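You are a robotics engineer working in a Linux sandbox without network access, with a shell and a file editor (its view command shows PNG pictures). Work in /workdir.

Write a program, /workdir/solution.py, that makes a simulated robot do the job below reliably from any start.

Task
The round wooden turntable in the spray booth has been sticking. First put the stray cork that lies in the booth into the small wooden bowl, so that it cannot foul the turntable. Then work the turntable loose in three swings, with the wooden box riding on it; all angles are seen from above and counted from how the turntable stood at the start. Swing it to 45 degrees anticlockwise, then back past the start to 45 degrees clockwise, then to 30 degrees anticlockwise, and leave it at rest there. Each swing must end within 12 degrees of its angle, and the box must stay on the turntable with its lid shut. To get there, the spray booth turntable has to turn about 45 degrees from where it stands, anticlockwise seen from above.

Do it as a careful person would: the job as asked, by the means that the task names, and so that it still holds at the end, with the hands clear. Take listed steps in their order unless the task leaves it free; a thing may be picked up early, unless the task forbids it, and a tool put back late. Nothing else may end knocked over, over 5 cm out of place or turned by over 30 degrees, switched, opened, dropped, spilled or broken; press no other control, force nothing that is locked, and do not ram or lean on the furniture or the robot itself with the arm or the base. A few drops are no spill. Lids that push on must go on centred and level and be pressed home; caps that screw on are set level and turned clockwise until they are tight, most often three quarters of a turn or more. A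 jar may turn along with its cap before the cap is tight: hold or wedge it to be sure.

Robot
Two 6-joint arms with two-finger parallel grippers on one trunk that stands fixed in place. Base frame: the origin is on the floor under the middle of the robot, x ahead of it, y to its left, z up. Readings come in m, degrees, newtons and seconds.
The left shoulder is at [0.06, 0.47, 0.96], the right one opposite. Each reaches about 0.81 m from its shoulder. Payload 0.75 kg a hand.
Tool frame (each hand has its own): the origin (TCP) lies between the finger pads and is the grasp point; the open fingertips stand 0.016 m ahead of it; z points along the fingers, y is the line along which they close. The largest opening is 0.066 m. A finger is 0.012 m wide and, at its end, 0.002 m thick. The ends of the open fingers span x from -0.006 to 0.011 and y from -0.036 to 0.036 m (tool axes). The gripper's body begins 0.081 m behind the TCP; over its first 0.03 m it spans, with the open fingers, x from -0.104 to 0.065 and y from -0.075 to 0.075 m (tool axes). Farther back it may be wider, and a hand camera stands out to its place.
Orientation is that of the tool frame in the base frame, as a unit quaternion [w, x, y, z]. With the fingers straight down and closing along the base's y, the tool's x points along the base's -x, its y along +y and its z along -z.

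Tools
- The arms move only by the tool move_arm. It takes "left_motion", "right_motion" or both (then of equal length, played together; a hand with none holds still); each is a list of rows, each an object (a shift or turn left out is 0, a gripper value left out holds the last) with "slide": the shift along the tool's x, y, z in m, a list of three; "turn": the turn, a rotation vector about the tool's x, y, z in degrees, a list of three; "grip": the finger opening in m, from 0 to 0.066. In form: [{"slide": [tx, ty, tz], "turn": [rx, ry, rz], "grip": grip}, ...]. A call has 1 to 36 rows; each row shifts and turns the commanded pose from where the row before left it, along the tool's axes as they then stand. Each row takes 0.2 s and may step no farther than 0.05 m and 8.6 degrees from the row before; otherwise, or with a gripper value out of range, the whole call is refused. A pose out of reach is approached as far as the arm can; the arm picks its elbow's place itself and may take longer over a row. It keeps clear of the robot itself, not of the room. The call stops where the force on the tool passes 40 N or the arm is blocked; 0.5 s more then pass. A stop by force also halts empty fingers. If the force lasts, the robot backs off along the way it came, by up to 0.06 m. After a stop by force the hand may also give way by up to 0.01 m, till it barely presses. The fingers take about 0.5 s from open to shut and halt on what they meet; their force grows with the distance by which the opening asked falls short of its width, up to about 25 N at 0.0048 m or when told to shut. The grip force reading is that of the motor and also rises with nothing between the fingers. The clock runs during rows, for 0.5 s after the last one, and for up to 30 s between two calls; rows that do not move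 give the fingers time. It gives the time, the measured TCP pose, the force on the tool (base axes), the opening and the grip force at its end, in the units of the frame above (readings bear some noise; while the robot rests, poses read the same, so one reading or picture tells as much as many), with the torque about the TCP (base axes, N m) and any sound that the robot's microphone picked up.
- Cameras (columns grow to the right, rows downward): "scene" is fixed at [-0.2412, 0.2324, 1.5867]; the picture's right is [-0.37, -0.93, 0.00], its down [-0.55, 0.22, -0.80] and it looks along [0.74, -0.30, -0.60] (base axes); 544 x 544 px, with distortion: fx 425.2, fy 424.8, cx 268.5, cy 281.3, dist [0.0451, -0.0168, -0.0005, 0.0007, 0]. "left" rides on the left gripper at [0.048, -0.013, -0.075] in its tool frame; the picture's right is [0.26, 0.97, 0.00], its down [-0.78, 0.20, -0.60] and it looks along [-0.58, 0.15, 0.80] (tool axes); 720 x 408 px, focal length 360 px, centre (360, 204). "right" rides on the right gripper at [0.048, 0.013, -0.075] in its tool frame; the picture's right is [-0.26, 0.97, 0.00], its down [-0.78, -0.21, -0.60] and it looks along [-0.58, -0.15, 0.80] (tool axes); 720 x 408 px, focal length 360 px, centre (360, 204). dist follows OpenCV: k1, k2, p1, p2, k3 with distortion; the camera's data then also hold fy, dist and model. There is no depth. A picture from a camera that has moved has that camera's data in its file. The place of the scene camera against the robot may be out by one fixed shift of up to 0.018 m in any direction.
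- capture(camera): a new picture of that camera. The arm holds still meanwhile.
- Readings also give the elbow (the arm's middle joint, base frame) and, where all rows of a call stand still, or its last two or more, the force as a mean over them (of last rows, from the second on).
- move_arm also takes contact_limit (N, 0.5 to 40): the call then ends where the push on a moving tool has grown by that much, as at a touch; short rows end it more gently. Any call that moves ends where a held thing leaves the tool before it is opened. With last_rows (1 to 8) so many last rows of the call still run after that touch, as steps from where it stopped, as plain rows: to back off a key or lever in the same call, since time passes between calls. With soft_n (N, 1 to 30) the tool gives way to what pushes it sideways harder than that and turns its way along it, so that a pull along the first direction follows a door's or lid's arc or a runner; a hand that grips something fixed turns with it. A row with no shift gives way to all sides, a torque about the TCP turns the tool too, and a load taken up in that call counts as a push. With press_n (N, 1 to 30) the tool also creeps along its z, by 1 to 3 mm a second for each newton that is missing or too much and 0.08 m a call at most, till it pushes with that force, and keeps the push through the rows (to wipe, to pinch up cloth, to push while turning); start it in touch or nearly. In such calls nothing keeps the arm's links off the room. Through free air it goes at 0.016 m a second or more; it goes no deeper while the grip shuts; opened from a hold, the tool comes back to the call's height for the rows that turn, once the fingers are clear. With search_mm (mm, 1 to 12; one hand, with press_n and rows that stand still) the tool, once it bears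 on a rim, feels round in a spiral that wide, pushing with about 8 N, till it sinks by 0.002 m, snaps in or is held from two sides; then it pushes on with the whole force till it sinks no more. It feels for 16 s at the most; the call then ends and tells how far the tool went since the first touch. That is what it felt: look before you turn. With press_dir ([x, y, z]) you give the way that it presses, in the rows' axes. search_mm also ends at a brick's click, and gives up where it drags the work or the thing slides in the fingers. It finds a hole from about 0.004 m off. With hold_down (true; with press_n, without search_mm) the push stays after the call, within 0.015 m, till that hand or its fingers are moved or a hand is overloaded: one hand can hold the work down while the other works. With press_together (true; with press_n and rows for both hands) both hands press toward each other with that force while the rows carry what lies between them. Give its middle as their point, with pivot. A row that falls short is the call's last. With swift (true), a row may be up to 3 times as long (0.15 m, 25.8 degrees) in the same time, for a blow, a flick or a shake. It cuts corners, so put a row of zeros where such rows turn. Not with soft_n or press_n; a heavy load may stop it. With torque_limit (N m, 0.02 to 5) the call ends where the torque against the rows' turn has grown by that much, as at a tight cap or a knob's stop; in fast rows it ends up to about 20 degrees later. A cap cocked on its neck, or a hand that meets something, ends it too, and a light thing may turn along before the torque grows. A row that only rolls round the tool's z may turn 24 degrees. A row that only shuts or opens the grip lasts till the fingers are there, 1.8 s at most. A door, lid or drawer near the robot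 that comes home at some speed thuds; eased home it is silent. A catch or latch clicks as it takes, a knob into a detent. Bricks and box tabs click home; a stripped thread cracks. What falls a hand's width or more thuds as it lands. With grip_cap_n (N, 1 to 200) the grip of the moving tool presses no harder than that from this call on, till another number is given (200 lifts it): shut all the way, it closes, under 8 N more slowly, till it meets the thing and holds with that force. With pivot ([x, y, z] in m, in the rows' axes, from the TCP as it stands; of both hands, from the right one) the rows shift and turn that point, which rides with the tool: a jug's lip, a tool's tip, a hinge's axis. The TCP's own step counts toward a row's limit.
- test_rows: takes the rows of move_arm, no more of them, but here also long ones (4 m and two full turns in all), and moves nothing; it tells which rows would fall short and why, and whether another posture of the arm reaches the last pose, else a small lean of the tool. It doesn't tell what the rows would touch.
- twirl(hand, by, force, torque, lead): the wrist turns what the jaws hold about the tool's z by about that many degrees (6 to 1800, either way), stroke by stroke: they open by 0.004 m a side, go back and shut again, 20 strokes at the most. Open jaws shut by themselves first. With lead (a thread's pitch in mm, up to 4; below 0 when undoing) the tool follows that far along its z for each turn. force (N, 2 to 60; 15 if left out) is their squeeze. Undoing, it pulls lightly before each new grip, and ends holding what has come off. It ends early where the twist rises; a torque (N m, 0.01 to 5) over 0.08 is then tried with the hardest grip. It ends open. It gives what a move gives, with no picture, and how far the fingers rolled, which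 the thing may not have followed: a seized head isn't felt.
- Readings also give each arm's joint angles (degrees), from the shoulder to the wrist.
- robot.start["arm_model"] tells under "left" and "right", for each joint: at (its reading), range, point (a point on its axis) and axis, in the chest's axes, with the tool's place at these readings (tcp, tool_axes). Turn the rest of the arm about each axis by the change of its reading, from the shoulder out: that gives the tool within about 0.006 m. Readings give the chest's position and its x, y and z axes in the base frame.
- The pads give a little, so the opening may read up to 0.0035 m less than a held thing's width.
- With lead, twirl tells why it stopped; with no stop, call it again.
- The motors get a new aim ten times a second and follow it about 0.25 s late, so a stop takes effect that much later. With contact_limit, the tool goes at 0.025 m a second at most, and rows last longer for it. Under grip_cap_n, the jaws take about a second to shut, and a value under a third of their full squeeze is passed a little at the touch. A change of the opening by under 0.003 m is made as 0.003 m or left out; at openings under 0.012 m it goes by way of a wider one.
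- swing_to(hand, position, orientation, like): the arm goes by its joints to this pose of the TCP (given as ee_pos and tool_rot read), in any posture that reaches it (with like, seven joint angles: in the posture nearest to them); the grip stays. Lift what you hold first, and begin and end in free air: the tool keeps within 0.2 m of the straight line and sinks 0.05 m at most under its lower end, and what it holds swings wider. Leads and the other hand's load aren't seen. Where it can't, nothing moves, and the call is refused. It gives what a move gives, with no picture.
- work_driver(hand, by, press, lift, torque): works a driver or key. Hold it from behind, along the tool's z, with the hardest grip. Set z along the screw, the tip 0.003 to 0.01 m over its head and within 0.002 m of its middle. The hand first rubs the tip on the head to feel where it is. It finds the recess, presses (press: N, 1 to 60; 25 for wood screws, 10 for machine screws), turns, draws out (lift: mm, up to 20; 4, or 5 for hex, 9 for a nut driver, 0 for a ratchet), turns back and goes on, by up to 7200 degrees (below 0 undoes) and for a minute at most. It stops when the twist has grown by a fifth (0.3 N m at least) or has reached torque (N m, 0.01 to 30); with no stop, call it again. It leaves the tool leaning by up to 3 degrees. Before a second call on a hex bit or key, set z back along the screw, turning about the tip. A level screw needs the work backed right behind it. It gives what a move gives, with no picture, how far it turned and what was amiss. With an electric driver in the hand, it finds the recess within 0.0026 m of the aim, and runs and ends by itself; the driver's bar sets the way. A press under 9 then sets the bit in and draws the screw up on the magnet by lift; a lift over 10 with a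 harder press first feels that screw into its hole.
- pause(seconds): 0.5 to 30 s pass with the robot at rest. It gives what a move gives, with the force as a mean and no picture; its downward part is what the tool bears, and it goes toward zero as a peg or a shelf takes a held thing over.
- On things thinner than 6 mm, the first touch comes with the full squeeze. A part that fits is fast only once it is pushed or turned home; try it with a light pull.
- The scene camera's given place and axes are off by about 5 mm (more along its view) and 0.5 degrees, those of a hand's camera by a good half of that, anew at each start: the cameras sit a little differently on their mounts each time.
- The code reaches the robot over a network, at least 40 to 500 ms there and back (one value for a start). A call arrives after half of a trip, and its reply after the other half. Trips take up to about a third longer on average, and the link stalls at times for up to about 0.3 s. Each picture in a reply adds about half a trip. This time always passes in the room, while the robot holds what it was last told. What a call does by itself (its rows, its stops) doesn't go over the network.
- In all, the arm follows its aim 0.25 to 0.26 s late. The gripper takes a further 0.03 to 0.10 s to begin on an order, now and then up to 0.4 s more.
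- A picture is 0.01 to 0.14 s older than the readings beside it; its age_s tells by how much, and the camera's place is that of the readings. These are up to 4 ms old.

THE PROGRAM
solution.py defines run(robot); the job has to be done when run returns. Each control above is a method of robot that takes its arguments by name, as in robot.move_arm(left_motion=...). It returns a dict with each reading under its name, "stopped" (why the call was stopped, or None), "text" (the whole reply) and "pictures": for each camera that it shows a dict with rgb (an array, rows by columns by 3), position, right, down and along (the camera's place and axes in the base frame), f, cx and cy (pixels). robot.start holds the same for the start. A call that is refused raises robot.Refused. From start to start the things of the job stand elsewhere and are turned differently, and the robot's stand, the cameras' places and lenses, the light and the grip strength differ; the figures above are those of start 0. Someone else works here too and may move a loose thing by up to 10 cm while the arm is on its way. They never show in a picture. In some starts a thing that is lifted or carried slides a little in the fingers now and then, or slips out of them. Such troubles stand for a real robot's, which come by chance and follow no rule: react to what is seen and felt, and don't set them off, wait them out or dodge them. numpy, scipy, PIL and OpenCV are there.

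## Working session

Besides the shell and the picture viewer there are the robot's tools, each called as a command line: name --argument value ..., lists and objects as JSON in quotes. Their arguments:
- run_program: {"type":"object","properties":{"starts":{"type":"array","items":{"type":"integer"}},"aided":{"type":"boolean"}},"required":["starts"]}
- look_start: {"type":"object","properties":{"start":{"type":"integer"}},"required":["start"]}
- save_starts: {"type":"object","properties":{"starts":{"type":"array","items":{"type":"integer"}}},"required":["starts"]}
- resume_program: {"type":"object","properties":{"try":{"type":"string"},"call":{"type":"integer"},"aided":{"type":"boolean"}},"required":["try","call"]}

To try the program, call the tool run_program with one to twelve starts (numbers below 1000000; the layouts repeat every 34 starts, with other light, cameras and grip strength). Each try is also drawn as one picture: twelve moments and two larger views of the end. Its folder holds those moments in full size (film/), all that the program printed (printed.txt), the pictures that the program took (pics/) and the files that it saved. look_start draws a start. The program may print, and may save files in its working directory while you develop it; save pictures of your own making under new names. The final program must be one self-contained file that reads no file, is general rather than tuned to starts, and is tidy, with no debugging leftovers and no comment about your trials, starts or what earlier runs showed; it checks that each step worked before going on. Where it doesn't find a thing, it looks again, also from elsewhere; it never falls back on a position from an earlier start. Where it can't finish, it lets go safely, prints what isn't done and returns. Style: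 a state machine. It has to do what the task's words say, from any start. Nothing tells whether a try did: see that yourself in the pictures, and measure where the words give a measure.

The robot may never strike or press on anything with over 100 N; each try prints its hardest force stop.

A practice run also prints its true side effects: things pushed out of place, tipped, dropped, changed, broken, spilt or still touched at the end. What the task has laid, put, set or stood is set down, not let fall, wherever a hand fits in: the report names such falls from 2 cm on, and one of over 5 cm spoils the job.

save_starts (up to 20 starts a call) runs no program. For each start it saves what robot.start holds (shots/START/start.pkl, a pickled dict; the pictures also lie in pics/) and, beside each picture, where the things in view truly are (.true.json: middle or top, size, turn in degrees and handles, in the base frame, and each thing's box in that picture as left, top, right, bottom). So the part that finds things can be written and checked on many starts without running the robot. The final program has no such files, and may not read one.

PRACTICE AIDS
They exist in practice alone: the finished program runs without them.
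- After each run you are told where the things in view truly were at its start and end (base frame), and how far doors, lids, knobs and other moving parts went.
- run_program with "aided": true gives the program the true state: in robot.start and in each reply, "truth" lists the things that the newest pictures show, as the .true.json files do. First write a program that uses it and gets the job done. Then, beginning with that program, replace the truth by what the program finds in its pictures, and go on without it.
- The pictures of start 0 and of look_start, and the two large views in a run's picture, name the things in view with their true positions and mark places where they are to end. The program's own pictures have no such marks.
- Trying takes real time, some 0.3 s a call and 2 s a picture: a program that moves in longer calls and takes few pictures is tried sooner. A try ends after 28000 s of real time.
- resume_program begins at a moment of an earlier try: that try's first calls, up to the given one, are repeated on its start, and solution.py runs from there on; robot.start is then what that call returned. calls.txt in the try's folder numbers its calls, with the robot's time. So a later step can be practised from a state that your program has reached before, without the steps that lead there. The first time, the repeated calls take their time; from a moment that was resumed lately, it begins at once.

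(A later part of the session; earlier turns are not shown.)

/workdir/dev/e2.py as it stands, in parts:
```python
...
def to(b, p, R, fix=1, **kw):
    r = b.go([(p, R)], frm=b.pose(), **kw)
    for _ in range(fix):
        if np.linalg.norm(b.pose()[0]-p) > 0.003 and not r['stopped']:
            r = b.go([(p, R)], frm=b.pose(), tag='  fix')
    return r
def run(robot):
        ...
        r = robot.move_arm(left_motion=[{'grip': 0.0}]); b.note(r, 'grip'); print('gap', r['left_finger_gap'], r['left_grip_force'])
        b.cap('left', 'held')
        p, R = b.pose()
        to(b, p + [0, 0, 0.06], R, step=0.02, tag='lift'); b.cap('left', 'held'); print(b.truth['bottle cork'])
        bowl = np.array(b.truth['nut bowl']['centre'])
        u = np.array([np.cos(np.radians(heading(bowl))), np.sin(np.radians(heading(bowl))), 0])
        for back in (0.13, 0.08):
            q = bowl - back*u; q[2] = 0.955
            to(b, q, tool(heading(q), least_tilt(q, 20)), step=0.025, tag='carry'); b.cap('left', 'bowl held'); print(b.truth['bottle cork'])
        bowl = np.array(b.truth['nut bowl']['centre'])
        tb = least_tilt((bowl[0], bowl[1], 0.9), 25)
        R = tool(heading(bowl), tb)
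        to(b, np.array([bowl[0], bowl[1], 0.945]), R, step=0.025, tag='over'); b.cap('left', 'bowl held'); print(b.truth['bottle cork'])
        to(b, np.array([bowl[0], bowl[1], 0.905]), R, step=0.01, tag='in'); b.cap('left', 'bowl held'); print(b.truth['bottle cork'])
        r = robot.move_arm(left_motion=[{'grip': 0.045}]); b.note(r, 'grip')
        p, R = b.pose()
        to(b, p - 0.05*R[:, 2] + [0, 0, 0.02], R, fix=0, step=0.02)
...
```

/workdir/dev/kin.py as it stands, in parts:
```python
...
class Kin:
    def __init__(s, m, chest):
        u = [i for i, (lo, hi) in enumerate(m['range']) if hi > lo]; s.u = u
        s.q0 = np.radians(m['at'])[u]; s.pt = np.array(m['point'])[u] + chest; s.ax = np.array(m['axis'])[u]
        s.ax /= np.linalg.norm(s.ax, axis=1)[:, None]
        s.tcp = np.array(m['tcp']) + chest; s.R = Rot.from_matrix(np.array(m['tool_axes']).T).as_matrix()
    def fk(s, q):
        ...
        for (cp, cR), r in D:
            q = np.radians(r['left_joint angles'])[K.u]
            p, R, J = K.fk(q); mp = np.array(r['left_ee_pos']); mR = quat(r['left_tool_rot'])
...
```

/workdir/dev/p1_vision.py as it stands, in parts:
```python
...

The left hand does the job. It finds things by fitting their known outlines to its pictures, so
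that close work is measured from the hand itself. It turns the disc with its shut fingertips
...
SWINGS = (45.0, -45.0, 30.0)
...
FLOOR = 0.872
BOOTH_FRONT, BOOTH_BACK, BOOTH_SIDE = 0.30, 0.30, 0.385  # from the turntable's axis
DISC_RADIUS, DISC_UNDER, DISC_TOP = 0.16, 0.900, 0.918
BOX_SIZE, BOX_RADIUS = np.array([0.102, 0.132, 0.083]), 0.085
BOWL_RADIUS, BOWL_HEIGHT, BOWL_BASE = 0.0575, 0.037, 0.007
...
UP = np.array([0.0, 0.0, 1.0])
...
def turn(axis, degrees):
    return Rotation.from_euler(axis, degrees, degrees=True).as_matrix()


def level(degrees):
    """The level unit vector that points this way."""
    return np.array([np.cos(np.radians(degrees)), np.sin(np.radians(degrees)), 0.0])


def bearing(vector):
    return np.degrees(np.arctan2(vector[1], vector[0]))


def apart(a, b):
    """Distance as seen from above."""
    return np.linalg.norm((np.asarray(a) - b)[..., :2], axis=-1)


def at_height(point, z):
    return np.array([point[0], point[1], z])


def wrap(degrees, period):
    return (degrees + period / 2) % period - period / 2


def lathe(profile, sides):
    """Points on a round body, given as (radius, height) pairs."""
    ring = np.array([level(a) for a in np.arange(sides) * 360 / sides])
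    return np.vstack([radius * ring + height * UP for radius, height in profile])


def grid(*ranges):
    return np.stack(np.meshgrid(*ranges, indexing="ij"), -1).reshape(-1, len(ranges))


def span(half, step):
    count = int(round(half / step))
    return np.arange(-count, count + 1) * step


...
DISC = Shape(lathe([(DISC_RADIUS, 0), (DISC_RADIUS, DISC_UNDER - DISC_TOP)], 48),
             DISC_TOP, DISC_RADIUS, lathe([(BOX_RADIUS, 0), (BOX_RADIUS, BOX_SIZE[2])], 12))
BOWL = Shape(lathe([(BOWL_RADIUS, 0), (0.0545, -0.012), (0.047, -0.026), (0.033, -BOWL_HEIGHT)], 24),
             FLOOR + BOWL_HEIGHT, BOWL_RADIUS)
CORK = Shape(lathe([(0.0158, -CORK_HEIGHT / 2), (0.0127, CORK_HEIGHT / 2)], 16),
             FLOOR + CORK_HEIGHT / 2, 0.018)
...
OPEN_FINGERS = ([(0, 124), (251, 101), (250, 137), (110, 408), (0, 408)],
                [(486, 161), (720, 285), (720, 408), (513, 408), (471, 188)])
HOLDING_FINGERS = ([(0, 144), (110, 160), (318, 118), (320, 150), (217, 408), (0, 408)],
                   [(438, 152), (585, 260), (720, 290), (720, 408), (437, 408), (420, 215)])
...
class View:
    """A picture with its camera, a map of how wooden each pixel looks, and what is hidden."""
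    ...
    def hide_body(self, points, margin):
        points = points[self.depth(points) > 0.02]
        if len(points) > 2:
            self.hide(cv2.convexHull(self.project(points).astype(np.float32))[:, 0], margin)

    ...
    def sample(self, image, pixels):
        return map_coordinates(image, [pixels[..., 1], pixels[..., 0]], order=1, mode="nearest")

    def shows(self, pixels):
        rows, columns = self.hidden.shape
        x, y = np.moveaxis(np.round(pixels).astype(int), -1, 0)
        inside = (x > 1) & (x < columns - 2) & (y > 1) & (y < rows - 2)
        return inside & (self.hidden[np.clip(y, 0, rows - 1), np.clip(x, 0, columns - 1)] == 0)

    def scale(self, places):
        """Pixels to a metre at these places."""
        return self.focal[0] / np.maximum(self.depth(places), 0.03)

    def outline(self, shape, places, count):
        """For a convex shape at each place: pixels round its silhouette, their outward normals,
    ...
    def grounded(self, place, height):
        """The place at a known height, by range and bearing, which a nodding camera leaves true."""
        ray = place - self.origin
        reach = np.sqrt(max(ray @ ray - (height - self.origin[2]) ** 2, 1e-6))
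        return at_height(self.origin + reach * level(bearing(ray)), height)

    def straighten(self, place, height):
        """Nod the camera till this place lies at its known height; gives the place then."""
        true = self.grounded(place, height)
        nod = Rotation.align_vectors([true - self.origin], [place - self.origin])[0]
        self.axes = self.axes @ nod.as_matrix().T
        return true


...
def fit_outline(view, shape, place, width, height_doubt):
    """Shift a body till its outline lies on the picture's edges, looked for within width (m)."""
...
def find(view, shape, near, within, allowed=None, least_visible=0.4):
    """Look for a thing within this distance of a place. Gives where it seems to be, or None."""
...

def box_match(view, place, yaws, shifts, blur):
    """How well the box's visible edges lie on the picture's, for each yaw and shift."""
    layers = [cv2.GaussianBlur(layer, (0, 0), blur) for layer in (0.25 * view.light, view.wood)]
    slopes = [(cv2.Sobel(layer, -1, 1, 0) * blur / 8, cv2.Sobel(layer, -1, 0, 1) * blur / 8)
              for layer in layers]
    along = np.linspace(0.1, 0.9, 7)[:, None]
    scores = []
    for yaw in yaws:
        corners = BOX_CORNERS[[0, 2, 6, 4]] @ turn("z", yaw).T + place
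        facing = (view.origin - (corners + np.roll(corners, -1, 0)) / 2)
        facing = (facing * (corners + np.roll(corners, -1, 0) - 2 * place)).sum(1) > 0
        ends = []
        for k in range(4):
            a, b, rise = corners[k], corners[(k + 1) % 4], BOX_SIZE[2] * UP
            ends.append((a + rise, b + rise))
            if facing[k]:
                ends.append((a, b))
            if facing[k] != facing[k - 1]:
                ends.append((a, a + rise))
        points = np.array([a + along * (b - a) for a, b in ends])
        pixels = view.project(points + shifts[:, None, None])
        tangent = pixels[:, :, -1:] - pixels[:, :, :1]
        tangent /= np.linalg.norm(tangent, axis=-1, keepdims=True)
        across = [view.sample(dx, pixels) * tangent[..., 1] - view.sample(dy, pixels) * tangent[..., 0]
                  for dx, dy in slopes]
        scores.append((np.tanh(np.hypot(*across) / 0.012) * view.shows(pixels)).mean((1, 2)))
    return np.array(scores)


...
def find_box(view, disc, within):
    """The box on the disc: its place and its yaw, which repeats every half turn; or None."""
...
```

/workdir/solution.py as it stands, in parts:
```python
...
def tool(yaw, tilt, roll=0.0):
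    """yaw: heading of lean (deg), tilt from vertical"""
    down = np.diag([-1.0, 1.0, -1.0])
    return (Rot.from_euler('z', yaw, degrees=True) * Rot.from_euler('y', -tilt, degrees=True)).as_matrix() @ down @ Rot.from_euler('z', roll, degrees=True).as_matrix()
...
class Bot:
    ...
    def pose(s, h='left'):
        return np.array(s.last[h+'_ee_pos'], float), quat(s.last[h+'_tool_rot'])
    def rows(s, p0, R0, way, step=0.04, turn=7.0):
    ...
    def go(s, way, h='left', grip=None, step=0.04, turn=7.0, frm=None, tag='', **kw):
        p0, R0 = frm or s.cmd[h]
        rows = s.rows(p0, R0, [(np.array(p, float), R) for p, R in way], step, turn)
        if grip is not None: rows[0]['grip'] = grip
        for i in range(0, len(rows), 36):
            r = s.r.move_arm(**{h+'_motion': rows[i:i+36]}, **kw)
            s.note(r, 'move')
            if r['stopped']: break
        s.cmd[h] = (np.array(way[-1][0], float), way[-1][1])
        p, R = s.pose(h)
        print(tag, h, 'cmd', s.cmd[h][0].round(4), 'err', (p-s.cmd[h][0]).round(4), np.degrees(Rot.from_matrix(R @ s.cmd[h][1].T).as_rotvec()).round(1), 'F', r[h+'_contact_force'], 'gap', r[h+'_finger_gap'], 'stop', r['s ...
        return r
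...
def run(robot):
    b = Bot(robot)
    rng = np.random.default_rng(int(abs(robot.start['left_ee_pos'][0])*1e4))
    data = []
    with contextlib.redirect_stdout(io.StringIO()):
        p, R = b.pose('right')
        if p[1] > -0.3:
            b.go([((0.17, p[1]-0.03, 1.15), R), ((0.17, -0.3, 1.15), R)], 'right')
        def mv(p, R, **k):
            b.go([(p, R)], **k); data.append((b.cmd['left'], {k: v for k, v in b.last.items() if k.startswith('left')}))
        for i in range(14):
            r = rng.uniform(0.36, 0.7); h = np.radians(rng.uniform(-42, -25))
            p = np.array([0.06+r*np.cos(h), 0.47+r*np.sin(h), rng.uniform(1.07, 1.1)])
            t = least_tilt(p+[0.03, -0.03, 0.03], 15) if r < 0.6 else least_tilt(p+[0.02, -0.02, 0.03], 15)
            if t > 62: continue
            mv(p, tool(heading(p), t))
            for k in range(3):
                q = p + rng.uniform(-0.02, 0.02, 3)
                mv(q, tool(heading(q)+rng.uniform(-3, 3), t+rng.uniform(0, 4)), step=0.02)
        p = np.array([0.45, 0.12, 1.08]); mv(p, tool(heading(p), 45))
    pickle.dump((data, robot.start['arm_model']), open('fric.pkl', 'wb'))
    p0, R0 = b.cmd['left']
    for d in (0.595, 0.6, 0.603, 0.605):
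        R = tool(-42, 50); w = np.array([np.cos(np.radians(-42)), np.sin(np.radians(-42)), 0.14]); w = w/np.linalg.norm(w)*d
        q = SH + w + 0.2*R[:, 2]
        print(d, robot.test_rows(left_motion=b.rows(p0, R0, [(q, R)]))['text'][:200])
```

```bash
cd /workdir/dev; cat > p2_arm.py <<'EOF'


# ---------------------------------------------------------------- moving

Pose = namedtuple("Pose", "position rotation")
FINGERS_DOWN = np.diag([-1.0, 1.0, -1.0])
OPEN = 0.066

# Friction leaves each joint this far (degrees) behind its aim, when it falls and when it rises.
LAG_FALLING = np.radians([-0.2, -1.6, -0.5, -0.15, -0.6, -0.2])
LAG_RISING = np.radians([0.2, 0.4, 0.6, 0.15, 0.1, 0.2])


class Stopped(Exception):
    """The robot ended a move early."""


def subdivide(poses, step, degrees=7.5):
    path = [poses[0]]
    for a, b in zip(poses, poses[1:]):
        shift, spin = b.position - a.position, Rotation.from_matrix(a.rotation.T @ b.rotation).as_rotvec()
        count = int(max(np.linalg.norm(shift) / step, np.degrees(np.linalg.norm(spin)) / degrees)) + 1
        for part in np.arange(1, count + 1) / count:
            path.append(Pose(a.position + part * shift,
                             a.rotation @ Rotation.from_rotvec(part * spin).as_matrix()))
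    return path


def rows_along(path):
    return [{"slide": (a.rotation.T @ (b.position - a.position)).tolist(),
             "turn": Rotation.from_matrix(a.rotation.T @ b.rotation).as_rotvec(degrees=True).tolist()}
            for a, b in zip(path, path[1:])]


class Arm:
    """One arm: what it can reach, and moves that allow for the friction of its joints."""

    def __init__(self, robot, side):
        self.robot, self.side, self.reading = robot, side, robot.start
        model = robot.start["arm_model"][side]
        chest, frame = np.array(robot.start["chest position"]), np.array(robot.start["chest axes"])
        self.joints = [i for i, (low, high) in enumerate(model["range"]) if high > low]
        self.rest = np.radians(model["at"])[self.joints]
        self.pivots = np.array(model["point"])[self.joints] @ frame + chest
        self.axes = np.array(model["axis"])[self.joints] @ frame
        self.tool = Pose(np.array(model["tcp"]) @ frame + chest,
                         Rotation.from_matrix((np.array(model["tool_axes"]) @ frame).T).as_matrix())
        self.shoulder, elbow, wrist = self.pivots[[1, 2, 4]]
        self.upper, self.fore = np.linalg.norm(elbow - self.shoulder), np.linalg.norm(wrist - elbow)
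        self.hand = np.linalg.norm(self.tool.position - wrist)
        self.lag = np.zeros(6)

    @property
    def pose(self):
        w, x, y, z = self.reading[self.side + "_tool_rot"]
        return Pose(np.array(self.reading[self.side + "_ee_pos"], float),
                    Rotation.from_quat([x, y, z, w]).as_matrix())

    @property
    def gap(self):
        return self.reading[self.side + "_finger_gap"]

    def heading(self, point):
        return bearing(point - self.shoulder)

    def posture(self, pose):
        """How far the arm is from being stretched out (m), and the wrist's bend (degrees)."""
        wrist = pose.position - self.hand * pose.rotation[:, 2] - self.shoulder
        length = np.linalg.norm(wrist)
        inner = np.arccos(min((self.fore ** 2 + length ** 2 - self.upper ** 2) / (2 * self.fore * length), 1))
        slope = np.arcsin(wrist[2] / length) - inner
        forearm = np.cos(slope) * level(bearing(wrist)) + np.sin(slope) * UP
        bend = np.degrees(np.arccos(np.clip(forearm @ pose.rotation[:, 2], -1, 1)))
        return self.upper + self.fore - length, bend

    def leaning(self, point, lean, veer=0.0, roll=0.0):
        """The rotation with the fingers leaning away from the shoulder, or veering from that way."""
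        return (turn("z", self.heading(point) + veer) @ turn("y", -lean) @ FINGERS_DOWN
                @ turn("z", -roll))

    def pose_at(self, point, lean, veer=0.0, roll=0.0):
        """A pose at this point that leans as told, or as much more as it takes to get there."""
        for lean in np.arange(lean, max(lean + 1, 72)):
            pose = Pose(np.array(point, float), self.leaning(point, lean, veer, roll))
            if self.posture(pose)[0] > 0.016:
                break
        return pose

    def shifted(self, point):
        """The present pose moved to this point, leaning further if it has to."""
        rotation, side = self.pose.rotation, level(self.heading(point) - 90)
        for extra in range(30):
            pose = Pose(np.array(point, float),
                        Rotation.from_rotvec(extra * side, degrees=True).as_matrix() @ rotation)
            if self.posture(pose)[0] > 0.014:
                break
        return pose

    def forward(self, angles):
        """The tool's pose at these joint angles, and the Jacobian there."""
        rotation, shift, pivots, axes = np.eye(3), np.zeros(3), [], []
        for axis, pivot, angle in zip(self.axes, self.pivots, angles - self.rest):
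            pivots.append(rotation @ pivot + shift)
            axes.append(rotation @ axis)
            rotation = rotation @ Rotation.from_rotvec(angle * axis).as_matrix()
            shift = pivots[-1] - rotation @ pivot
        position = rotation @ self.tool.position + shift
        jacobian = np.hstack([np.cross(axes, position - np.array(pivots)), axes]).T
        return Pose(position, rotation @ self.tool.rotation), jacobian

    def solve(self, pose, angles):
        for _ in range(8):
            now, jacobian = self.forward(angles)
            miss = np.r_[pose.position - now.position,
                         Rotation.from_matrix(pose.rotation @ now.rotation.T).as_rotvec()]
            angles = angles + np.linalg.solve(jacobian.T @ jacobian + 2e-4 * np.eye(6), jacobian.T @ miss)
        return angles, jacobian

    def aim(self, pose, jacobian):
        lead = jacobian @ self.lag
        return Pose(pose.position + lead[:3], Rotation.from_rotvec(lead[3:]).as_matrix() @ pose.rotation)

    def play(self, rows, **options):
        for first in range(0, len(rows), 36):
            self.reading = self.robot.move_arm(**{self.side + "_motion": rows[first:first + 36]}, **options)
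            if self.reading["stopped"]:
                self.lag = (LAG_FALLING + LAG_RISING) / 2
                raise Stopped(self.reading["stopped"])

    def move(self, *goals, step=0.04):
        """Go through these poses in straight lines, each joint aiming ahead by its lag."""
        path = subdivide([self.pose, *goals], step)
        angles = np.radians(self.reading[self.side + "_joint angles"])[self.joints]
        angles, jacobian = self.solve(path[0], angles)
        aims = [self.aim(path[0], jacobian)]
        for before, pose in zip(path, path[1:]):
            ahead, next_jacobian = self.solve(pose, angles)
            self.lag = np.clip(self.lag + 8 * (ahead - angles), LAG_FALLING, LAG_RISING)
            if len(aims) == 1:
                aims.append(self.aim(before, jacobian))
            angles, jacobian = ahead, next_jacobian
            aims.append(self.aim(pose, jacobian))
        self.play(rows_along(subdivide(aims, 0.049, 8.4)))

    def settle(self, goal, within, step=0.02):
        """Go to a pose and correct till the readings are this near (m). Tells whether they are."""
        for _ in range(4):
            if np.linalg.norm(self.pose.position - goal.position) < within:
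                return True
            self.move(goal, step=step)
        return np.linalg.norm(self.pose.position - goal.position) < 2 * within

    def grip(self, gap):
        self.play([{"grip": float(np.clip(gap, 0, OPEN))}])

    def press_along(self, force, poses=(), still_rows=0):
        """Press straight down while standing still or going through these poses."""
        rows = [{}] * still_rows + rows_along(subdivide([self.pose, *poses], 0.04))
        self.lag = LAG_RISING.copy()
        self.play(rows, press_n=force, press_dir=(self.pose.rotation.T @ -UP).tolist())


# ---------------------------------------------------------------- keeping clear

def finger_points(gap):
    """Points on the fingers' edges in the tool frame; the fingers flare towards their base."""
    z = np.arange(0.016, -0.082, -0.004)
    front = np.interp(-z, [-0.016, 0.038, 0.050, 0.081], [0.011, 0.022, 0.031, 0.035])
    outer = gap / 2 + np.interp(-z, [-0.016, 0.050], [0.003, 0.030])
    return np.vstack([np.c_[x, side * y, z] for x in (front, 0.005 - front)
                      for y in (outer, np.full(len(z), gap / 2)) for side in (-1, 1)])


BODY_POINTS = np.vstack([
    grid(span(0.035, 0.035), span(0.075, 0.025), [-0.081, -0.111]),  # the rail
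    grid([-0.104, -0.07], span(0.03, 0.03), [-0.081, -0.111]),  # the bracket
    grid([0.035, 0.065], [-0.028, 0.002], [-0.066, -0.09]),  # the camera
    lathe([(0.05, z) for z in (-0.14, -0.18, -0.22)], 8)])  # the wrist


def post_distance(points, centre, radius, bottom, top):
    """Distance from an upright cylinder, below 0 within it."""
    out = np.stack([apart(points, centre) - radius,
                    np.maximum(points[:, 2] - top, bottom - points[:, 2])])
    return np.linalg.norm(np.maximum(out, 0), axis=0) + np.minimum(out.max(0), 0)


def bowl_distance(points, bowl):
    """Distance from the bowl's wall."""
    height = points[:, 2] - bowl[2]
    radius = np.interp(height, [-0.030, -0.022, -0.012, 0], [0.035, 0.045, 0.051, 0.055])
    return np.hypot(apart(points, bowl) - radius, np.maximum(height, 0)) - 0.003


class Booth:
    """What is known of the booth. The spray can stands somewhere in its back right quarter."""

    def __init__(self):
        self.disc = self.box = self.bowl = None

    def inside(self, places, margin):
        x, y = np.moveaxis((places - self.disc)[..., :2], -1, 0)
        return (x > margin - BOOTH_FRONT) & (x < BOOTH_BACK) & (np.abs(y) < BOOTH_SIDE - margin)

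    def clearance(self, pose, gap):
        """The least distance of the hand from the fixed things, and from the bowl."""
        body = BODY_POINTS @ pose.rotation.T + pose.position
        points = np.vstack([body, finger_points(gap) @ pose.rotation.T + pose.position])
        x, y, z = (points - at_height(self.disc, FLOOR)).T
        distances = [body[:, 2].min() - FLOOR - 0.005,
                     np.maximum(BOOTH_SIDE - np.abs(y), -BOOTH_FRONT - x).min() - 0.005,
                     np.max([0.11 - x, y + 0.12, z - 0.2], axis=0).min() + 0.01,
                     post_distance(points, self.disc, DISC_RADIUS, DISC_UNDER, DISC_TOP).min()]
        if self.box is not None:
            top = DISC_TOP + BOX_SIZE[2]
            distances.append(post_distance(points, self.box.place, BOX_RADIUS, DISC_TOP, top).min() - 0.005)
        if self.bowl is not None:
            distances.append(bowl_distance(points, self.bowl).min())
        return min(distances)

    def way_round(self, start, end):
        """Points from start to end that keep off the turntable."""
        points = np.linspace(start, end, int(apart(start, end) / 0.04) + 2)[1:]
        for point in points[:-1]:
            short = DISC_RADIUS + 0.04 - apart(point, self.disc)
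            point += max(short, 0) * level(bearing(point - self.disc))
        return points
EOF
cat > p3_job.py <<'EOF'


# ---------------------------------------------------------------- the job

SAFE_HEIGHT = 1.055  # the fingertips pass over the box
CARRY_HEIGHT = 0.963  # the held cork passes over the bowl's rim
PRESS_RADIUS, PRESS_LEAN, PRESS_FORCE = 0.132, 25, 8
# The gap between the fingers lies to the left of the way that the hand points.
LOOK_ROLL = -11
# Places to survey from: heading and distance from the shoulder, height, lean, roll.
SURVEY = [(-20, 0.29, 1.17, 0, 0), (-40, 0.29, 1.17, 0, 0), (-56, 0.29, 1.15, 0, 0), (0, 0.28, 1.15, 0, 5),
          (-30, 0.42, 1.17, 5, 0), (-38, 0.42, 1.13, 5, -22), (-8, 0.42, 1.15, 5, 15)]


class Job:
    """The state machine. Each state is a method that gives the next one, or None at the end."""

    VISITS = 6

    def __init__(self, robot):
        self.robot, self.arm, self.booth = robot, Arm(robot, "left"), Booth()
        self.cork = None  # where it lies
        self.cork_heading = None  # the way of its axis, when it lies on its side
        self.held = None  # its shape and place in the tool frame, while it is held
        self.grasp_lean = 0
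        self.cork_done = False
        self.angle = 0.0
        self.swings_left = list(SWINGS)
        self.faults = []

    def run(self):
        state, visits = self.clear_the_way, {}
        while state is not None:
            name = state.__name__
            visits[name] = visits.get(name, 0) + 1
            if visits[name] > self.VISITS:
                state = self.give_up(f"'{name}' did not succeed")
                continue
            try:
                state = state()
            except (Stopped, self.robot.Refused) as why:
                print(f"'{name}' was stopped: {why}")
                state = self.recover(state)

    # ---- looking and travelling

    def holding(self):
        return self.held is not None and 0.018 < self.arm.gap < 0.045

    def look(self):
        picture = self.robot.capture(camera="left")["pictures"]["left"]
        if self.holding():
            return View(picture, HOLDING_FINGERS)
        return View(picture, OPEN_FINGERS)

    def open_hand(self):
        if self.arm.gap < OPEN - 0.003:
            self.arm.grip(OPEN)

    def rise(self):
        here = self.arm.pose.position
        if here[2] < SAFE_HEIGHT - 0.015:
            self.arm.settle(self.arm.shifted(at_height(here, SAFE_HEIGHT)), 0.015, step=0.03)

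    def travel(self, goal, within=0.012):
        """Take the empty hand to a pose, over the top of whatever lies between."""
        gap = self.arm.gap
        way = subdivide([self.arm.pose, goal], 0.02)
        if self.booth.box is None or min(self.booth.clearance(pose, gap) for pose in way) < 0.03 \
                or (apart(way[0].position, goal.position) > 0.06 and way[0].position[2] < 0.97):
            self.rise()
            if goal.position[2] < SAFE_HEIGHT:
                lean = np.degrees(np.arccos(-goal.rotation[2, 2]))
                self.arm.move(self.arm.pose_at(at_height(goal.position, SAFE_HEIGHT), lean))
        self.arm.move(goal, step=0.03)
        self.arm.settle(goal, within)

    def look_at(self, place, back, height, lean):
        """A picture of a place from this far before it, in the gap between the fingers."""
        point = at_height(place - back * level(self.arm.heading(place)), height)
        pose = self.arm.pose_at(point, lean, veer=LOOK_ROLL)
        while self.booth.clearance(pose, OPEN) < 0.025 and point[2] < SAFE_HEIGHT + 0.03:
            point = point + 0.015 * UP
            pose = self.arm.pose_at(point, lean, veer=LOOK_ROLL)
        self.travel(pose, 0.02)
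        self.open_hand()
        return self.look()

    def survey(self, heading):
        """Pictures of the booth from one place after another, beginning near this heading."""
        for way, distance, height, lean, roll in sorted(SURVEY, key=lambda s: (s[1] > 0.3, abs(s[0] - heading))):
            point = at_height(self.arm.shoulder + distance * level(way), height)
            self.travel(self.arm.pose_at(point, lean, roll=LOOK_ROLL + roll), 0.03)
            self.open_hand()
            yield self.look()
        yield View(self.robot.capture(camera="scene")["pictures"]["scene"])

    def hide_known(self, view, shape, place):
        """Blank out a known thing where it shows in this picture."""
        doubt = 0.01 + 0.08 * apart(place, view.origin)
        seen = find(view, shape, place, doubt, least_visible=0.2)
        points = shape.points if shape.load is None else np.vstack([shape.points, shape.load])
        view.hide_body(points + (seen.place if seen else place), 3)

    def find_on_floor(self, view, shape, near, within, least_visible):
        margin = shape.radius - 0.03

        def allowed(places):
            return self.booth.inside(places, margin) & (apart(places, self.booth.disc) > DISC_RADIUS + margin)

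        self.hide_known(view, DISC, self.booth.disc)
        if shape is not BOWL:
            self.hide_known(view, BOWL, self.booth.bowl)
        return find(view, shape, near, within, allowed, least_visible)

    def see_bowl(self, guess):
        """Look at the bowl from near by and note its place. Gives the picture, or None."""
        for _ in range(3):
            view = self.look_at(guess, 0.12, 1.01, 15)
            seen = self.find_on_floor(view, BOWL, guess, 0.12, 0.35)
            if seen is None:
                return None
            place = self.ranged(seen.place, BOWL.height)
            moved, guess = apart(place, guess), place
            if moved < 0.03 and seen.visible > 0.6:
                break
        self.booth.bowl = guess
        return view

    def ranged(self, place, height):
        """A seen place brought to its known height; its distance from the hand is the sure part."""
        hand = self.arm.pose.position
        reach = np.sqrt(max(np.sum((place - hand) ** 2) - (height - hand[2]) ** 2, 1e-6))
        return at_height(hand + reach * level(bearing(place - hand)), height)

    def see_box(self):
        """The box's place and yaw, from the same spot each time, or None."""
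        for back, height in ((0.30, 1.19), (0.26, 1.15), (0.34, 1.17)):
            view = self.look_at(self.booth.disc, back, height, 5)
            seen = find(view, DISC, self.booth.disc, 0.06, least_visible=0.3)
            if seen is None:
                continue
            place = view.straighten(seen.place, DISC_TOP)
            box = find_box(view, place, 0.021)
            if box is None or box.match < 0.65:
                box = find_box(view, place, 0.105)
            if box is not None:
                return box._replace(place=box.place - place + self.booth.disc)
        return None

    # ---- states: getting ready

    def clear_the_way(self):
        """Draw the idle right hand out of the booth's mouth."""
        right = Arm(self.robot, "right")
        here = right.pose.position
        if here[1] > -0.3:
            back, aside = np.array([0.17, here[1] - 0.03, 1.15]), np.array([0.17, -0.3, 1.15])
            right.move(right.pose_at(back, 0, roll=-30), right.pose_at(aside, 0))
        return self.find_disc

    def find_disc(self):
        for view in self.survey(-20):
            seen = find(view, DISC, self.arm.shoulder + 0.63 * level(-18), 0.25, least_visible=0.35)
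            if seen is not None:
                self.booth.disc = view.grounded(seen.place, DISC_TOP)
                return self.centre_disc
        return self.give_up("the turntable was not found")

    def centre_disc(self):
        """Pin the axis down by its distance from the hand at two places near the rim."""
        hands, ranges = [], []
        for side in (-35, 35):
            point = self.rim_point(side, 0.2, 1.03)
            self.travel(self.arm.pose_at(point, 10, roll=LOOK_ROLL + side))
            seen = find(self.look(), DISC, self.booth.disc, 0.07, least_visible=0.2)
            if seen is None:
                return self.find_disc
            hands.append(self.arm.pose.position)
            ranges.append(self.ranged(seen.place, DISC_TOP))
        centre = np.mean(ranges, axis=0)
        ways = np.array([level(bearing(centre - hand)) for hand in hands])
        misses = [apart(place, hand) - apart(centre, hand) for place, hand in zip(ranges, hands)]
        self.booth.disc = centre + np.linalg.solve(ways.T @ ways + 0.15 * np.eye(3), ways.T @ misses)
        self.booth.box = self.see_box()
        return self.find_bowl if self.booth.box is not None else self.find_disc

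    # ---- states: the cork

    def find_bowl(self):
        self.booth.bowl = None
        for view in self.survey(-42):
            seen = self.find_on_floor(view, BOWL, self.booth.disc, 0.5, 0.5)
            if seen is not None and self.see_bowl(view.grounded(seen.place, BOWL.height)) is not None:
                return self.find_cork
        return self.give_up("the bowl was not found")

    def find_cork(self):
        for view in self.survey(-38 if self.cork is None else self.arm.heading(self.cork)):
            seen = self.find_on_floor(view, CORK, self.booth.disc, 0.5, 0.55)
            if seen is not None and self.see_cork(at_height(seen.place, CORK.height)):
                return self.take_cork
        return self.give_up("the cork was not found")

    def see_cork(self, guess):
        """Look at the cork from near by and note how it lies. Tells whether it is there."""
        for _ in range(3):
            view = self.look_at(guess, 0.09, 0.99, 15)
            if not self.note_cork(view, guess, 0.11):
                return False
            moved, guess = apart(self.cork, guess), self.cork
            if moved < 0.03:
                break
        return True

    def note_cork(self, view, near, within):
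        seen = self.find_on_floor(view, CORK, near, within, 0.5)
        if seen is not None:
            self.cork, self.cork_heading = cork_attitude(view, seen.place)
        return seen is not None

    def grasp_pose(self, lean, veer, roll):
        rotation = self.arm.leaning(self.cork, lean, veer, roll)
        height = np.clip(self.cork[2], CORK.height - 0.004, CORK.height + 0.006)
        above = 0.003 if self.cork_heading is None else 0.001
        return Pose(at_height(self.cork, height + above) - 0.008 * rotation[:, 2], rotation)

    def plan_grasp(self):
        """The lean, veer and roll that keep clearest, with the lean near that over the bowl."""
        over_bowl = self.arm.pose_at(at_height(self.booth.bowl, BOWL.height), 20)
        wanted = min(np.degrees(np.arccos(-over_bowl.rotation[2, 2])), 35)

        def cost(attitude):
            lean, veer, roll = attitude
            pose = self.grasp_pose(*attitude)
            spare, bend = self.arm.posture(pose)
            room = min(self.booth.clearance(Pose(pose.position - d * pose.rotation[:, 2], pose.rotation), OPEN)
                       for d in (0, 0.025, 0.05))
            askew = 0
            if self.cork_heading is not None:
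                askew = abs(wrap(bearing(pose.rotation[:, 1]) - self.cork_heading, 90))
            return (3000 * max(0.018 - room, 0) + 8000 * max(0.018 - spare, 0) + 2 * max(25 - bend, 0)
                    + 0.3 * abs(lean - wanted) + 0.2 * abs(veer) + 0.2 * abs(roll) + 0.5 * askew)

        return min(grid(np.arange(5, 61, 5), span(15, 15), span(60, 15)), key=cost)

    def take_cork(self):
        """Close in on the cork, looking again at each stage, and grip it."""
        attitude = self.plan_grasp()
        for stand_off in ((-0.025, 0, 0.075), (-0.005, 0, 0.04)):
            grasp, guess = self.grasp_pose(*attitude), self.cork
            self.travel_low(Pose(grasp.position - grasp.rotation @ stand_off, grasp.rotation))
            if not self.note_cork(self.look(), guess, 0.11):
                return self.find_cork
            if apart(self.cork, guess) > 0.025:
                return self.take_cork if self.see_cork(self.cork) else self.find_cork
        if not self.arm.settle(self.grasp_pose(*attitude), 0.004, step=0.012):
            self.rise()
            return self.find_cork
        self.arm.grip(0)
        pose = self.arm.pose
        self.held = (cork_shape(self.cork_heading).points @ pose.rotation,
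                     pose.rotation.T @ (self.cork - pose.position) * (1, 0, 1))
        self.grasp_lean, self.grasp_roll = attitude[0], attitude[2]
        return self.carry_cork if self.holding() else self.lost_cork

    def travel_low(self, goal):
        if apart(self.arm.pose.position, goal.position) > 0.1:
            self.travel(goal)
        self.arm.settle(goal, 0.005)

    def lost_cork(self):
        print("The cork is not in the hand; looking for it.")
        self.held = None
        self.rise()
        self.open_hand()
        return self.check_cork

    def carry_to(self, point, lean):
        """Carry the cork to a point, round the turntable. Tells whether it is still held."""
        here = self.arm.pose
        self.arm.settle(self.arm.shifted(at_height(here.position, CARRY_HEIGHT)), 0.008)
        if self.holding():
            points = self.booth.way_round(at_height(here.position, CARRY_HEIGHT), at_height(point, CARRY_HEIGHT))
            self.arm.move(*[self.arm.pose_at(p, lean) for p in points], step=0.025)
        return self.holding()

    def look_holding(self):
        """A picture with the held cork blanked out; notes how it now sits in the fingers."""
        view, pose = self.look(), self.arm.pose
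        points, offset = self.held
        shape = CORK._replace(points=points @ pose.rotation.T)
        place = pose.position + pose.rotation @ offset
        fitted = fit_outline(view, shape, place, 0.006, 0.01)
        if np.linalg.norm(fitted - place) < 0.012:
            place = fitted
            self.held = (points, pose.rotation.T @ (place - pose.position))
        view.hide_body(shape.points + place, 10)
        return view

    def carry_cork(self):
        """Bring the cork up to the bowl and see where the bowl is now."""
        bowl = self.booth.bowl
        if not self.carry_to(bowl - 0.07 * level(self.arm.heading(bowl)), self.grasp_lean):
            return self.lost_cork
        seen = self.find_on_floor(self.look_holding(), BOWL, bowl, 0.12, 0.2)
        print("bowl held", seen)
        if seen is not None:
            self.booth.bowl = at_height(seen.place, np.clip(seen.place[2], BOWL.height - 0.005, BOWL.height + 0.008))
            if apart(self.booth.bowl, bowl) > 0.025:
                return self.carry_cork
        return self.set_down_cork

    def plan_release(self):
        """The pose that holds the cork lowest over the bowl's bottom with the fingers clear of it."""
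        bowl, (points, offset) = self.booth.bowl, self.held
        fingers, options = finger_points(self.arm.gap + 0.009), []
        for lean, ahead in grid(np.arange(15, 71, 2.5), span(0.012, 0.004)):
            rotation = self.arm.leaning(bowl, lean)
            spot = bowl + ahead * level(self.arm.heading(bowl)) - rotation @ offset
            lowest = bowl[2] - BOWL_HEIGHT + BOWL_BASE - ((points + offset) @ rotation.T)[:, 2].min()
            for drop in np.arange(0.001, 0.03, 0.002):
                pose = Pose(at_height(spot, lowest + drop), rotation)
                if bowl_distance(fingers @ rotation.T + pose.position, bowl).min() > 0.004:
                    break
            spare = self.arm.posture(pose)[0]
            cost = (1000 * drop + 300 * abs(ahead) + 0.3 * abs(lean - self.grasp_lean)
                    + 2000 * max(0.018 - spare, 0) + 5000 * max(0.004 - self.booth.clearance(pose, self.arm.gap), 0))
            options.append((cost, len(options), pose, lean, ahead, drop, spare))
        print("release", min(options)[3:])
        return min(options)[2]

    def set_down_cork(self):
        release = self.plan_release()
        lean = np.degrees(np.arccos(-release.rotation[2, 2]))
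        self.arm.settle(self.arm.pose_at(at_height(release.position, CARRY_HEIGHT), lean), 0.006)
        if self.holding():
            self.arm.settle(Pose(release.position + 0.015 * UP, release.rotation), 0.004, step=0.012)
            self.arm.settle(release, 0.003, step=0.008)
        if not self.holding():
            return self.lost_cork
        self.arm.grip(self.arm.gap + 0.009)
        self.held, self.cork = None, self.booth.bowl
        self.arm.settle(self.arm.shifted(self.arm.pose.position + 0.04 * UP), 0.008, step=0.012)
        return self.check_cork

    def check_cork(self):
        view = self.see_bowl(self.booth.bowl)
        if view is None:
            return self.find_bowl
        self.cork_done = True
        return self.swing

    # ---- states: the turntable

    def rim_point(self, degrees, radius, height):
        """A point over the turntable, this far round it from the side that faces the shoulder."""
        way = self.arm.heading(self.booth.disc) + 180 + degrees
        return at_height(self.booth.disc + radius * level(way), height)

    def swing(self):
        """Turn the disc by one stroke of the fingertips, then measure where it stands."""
        wanted = self.swings_left[0] - self.angle
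        self.arm.grip(0)
        self.travel(self.arm.pose_at(self.rim_point(-wanted / 2, PRESS_RADIUS, DISC_TOP + 0.037), PRESS_LEAN), 0.005)
        self.arm.press_along(PRESS_FORCE, still_rows=12)
        touch = self.arm.pose.position
        print("touch", touch)
        angles = np.linspace(-wanted / 2, wanted / 2, int(abs(wanted) / 5) + 2)[1:]
        self.arm.press_along(PRESS_FORCE, [self.arm.pose_at(self.rim_point(a, PRESS_RADIUS, touch[2]), PRESS_LEAN)
                                           for a in angles])
        stroke = wrap(bearing(self.arm.pose.position - self.booth.disc) - bearing(touch - self.booth.disc), 360)
        box = self.see_box()
        turned = stroke + wrap(box.yaw - self.booth.box.yaw - stroke, 180)
        self.booth.box = box
        self.angle += turned
        print("stroke", stroke, "turned", turned, "angle", self.angle, box)
        if (self.swings_left[0] - self.angle) * np.sign(wanted) < 5:
            self.swings_left.pop(0)
        return self.swing if self.swings_left else None

    # ---- states: trouble

    def recover(self, state):
        self.arm.play([{}, {}])
        if self.held is not None and not self.holding():
            return self.lost_cork
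        return state

    def give_up(self, why):
        print("Not done:", why)
        return None


def run(robot):
    Job(robot).run()
EOF
python3 - <<'EOF'
s=open('p1_vision.py').read()
s=s.replace("def box_match(", '''def cork_shape(heading):
    """The cork upright, or on its side with its axis along this heading."""
    if heading is None:
        return CORK
    return CORK._replace(points=CORK.points @ (turn("z", heading) @ turn("y", 96)).T)


def cork_attitude(view, place):
    """The place and heading (None if upright) at which the cork's outline fits best."""
    fits = []
    for heading in (None, *range(0, 360, 20)):
        shape = cork_shape(heading)
        fitted = fit_outline(view, shape, place, 0.005, 0.01)
        pixels, normals, _ = view.outline(shape, fitted[None], 64)
        offset = normals[0] * max(0.0008 * view.scale(fitted), 1.5)
        fall = view.sample(view.edges, pixels[0] - offset) - view.sample(view.edges, pixels[0] + offset)
        sharpness = np.mean(np.sqrt(np.maximum(fall, 0)) * view.shows(pixels[0]))
        fits.append((sharpness * (1.05 if heading is None else 1), len(fits), fitted, heading))
    return max(fits)[2:]


def box_match(''',1)
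open('p1_vision.py','w').write(s)
EOF
cat > devtail.py <<'EOF'


_run = run
def run(robot):
    import pickle, io, contextlib, traceback, time
    log = [('start', robot.start)]; truth = {}; out = io.StringIO()
    class Spy:
        start, Refused = robot.start, robot.Refused
        def __getattr__(s, name):
            def call(**k):
                r = getattr(robot, name)(**k)
                st = [f.name for f in traceback.extract_stack() if f.name not in ('call','run','<module>','play','_run_code','_run_module_as_main')]
                tag = ('cap ' if name == 'capture' else 'move ') + '/'.join(st)
                log.append((tag, {**r, 'args': k}))
                if name == 'capture':
                    for t in r.get('truth', []): truth[t['name']] = t
                    g = lambda n, k: truth.get(n, {}).get(k)
                    print(len(log)-1, tag, '| cork', g('bottle cork', 'centre'), g('bottle cork', 'tilt'), 'bowl', g('nut bowl', 'centre'), 'tt', g('spray booth turntable', 'now'))
                else:
                    print(len(log)-1, tag, r['left_ee_pos'], 'F', r['left_contact_force'], r['left_finger_gap'], r['stopped'] or '', 't', r['clock'])
                return r
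            return call
    np.set_printoptions(precision=4, suppress=True, legacy='1.25')
    try:
        with contextlib.redirect_stdout(out):
            _run(Spy())
    finally:
        open('trace.txt', 'w').write(out.getvalue())
        pickle.dump(log, open('log.pkl', 'wb'))
        print('\n'.join(l[:150] for l in out.getvalue().splitlines() if not l[:1].isdigit() and not l.startswith('#')))
EOF
cat > build.sh <<'EOF'
#!/bin/bash
cd /workdir/dev
cat p1_vision.py p2_arm.py p3_job.py > sol.py
if [ "$1" = final ]; then cp sol.py ../solution.py; else cat sol.py devtail.py > ../solution.py; fi
python3 -c "import ast;ast.parse(open('/workdir/solution.py').read()); import sol; print('ok')"
EOF
chmod +x build.sh; ./build.sh
```

```text
ok
```

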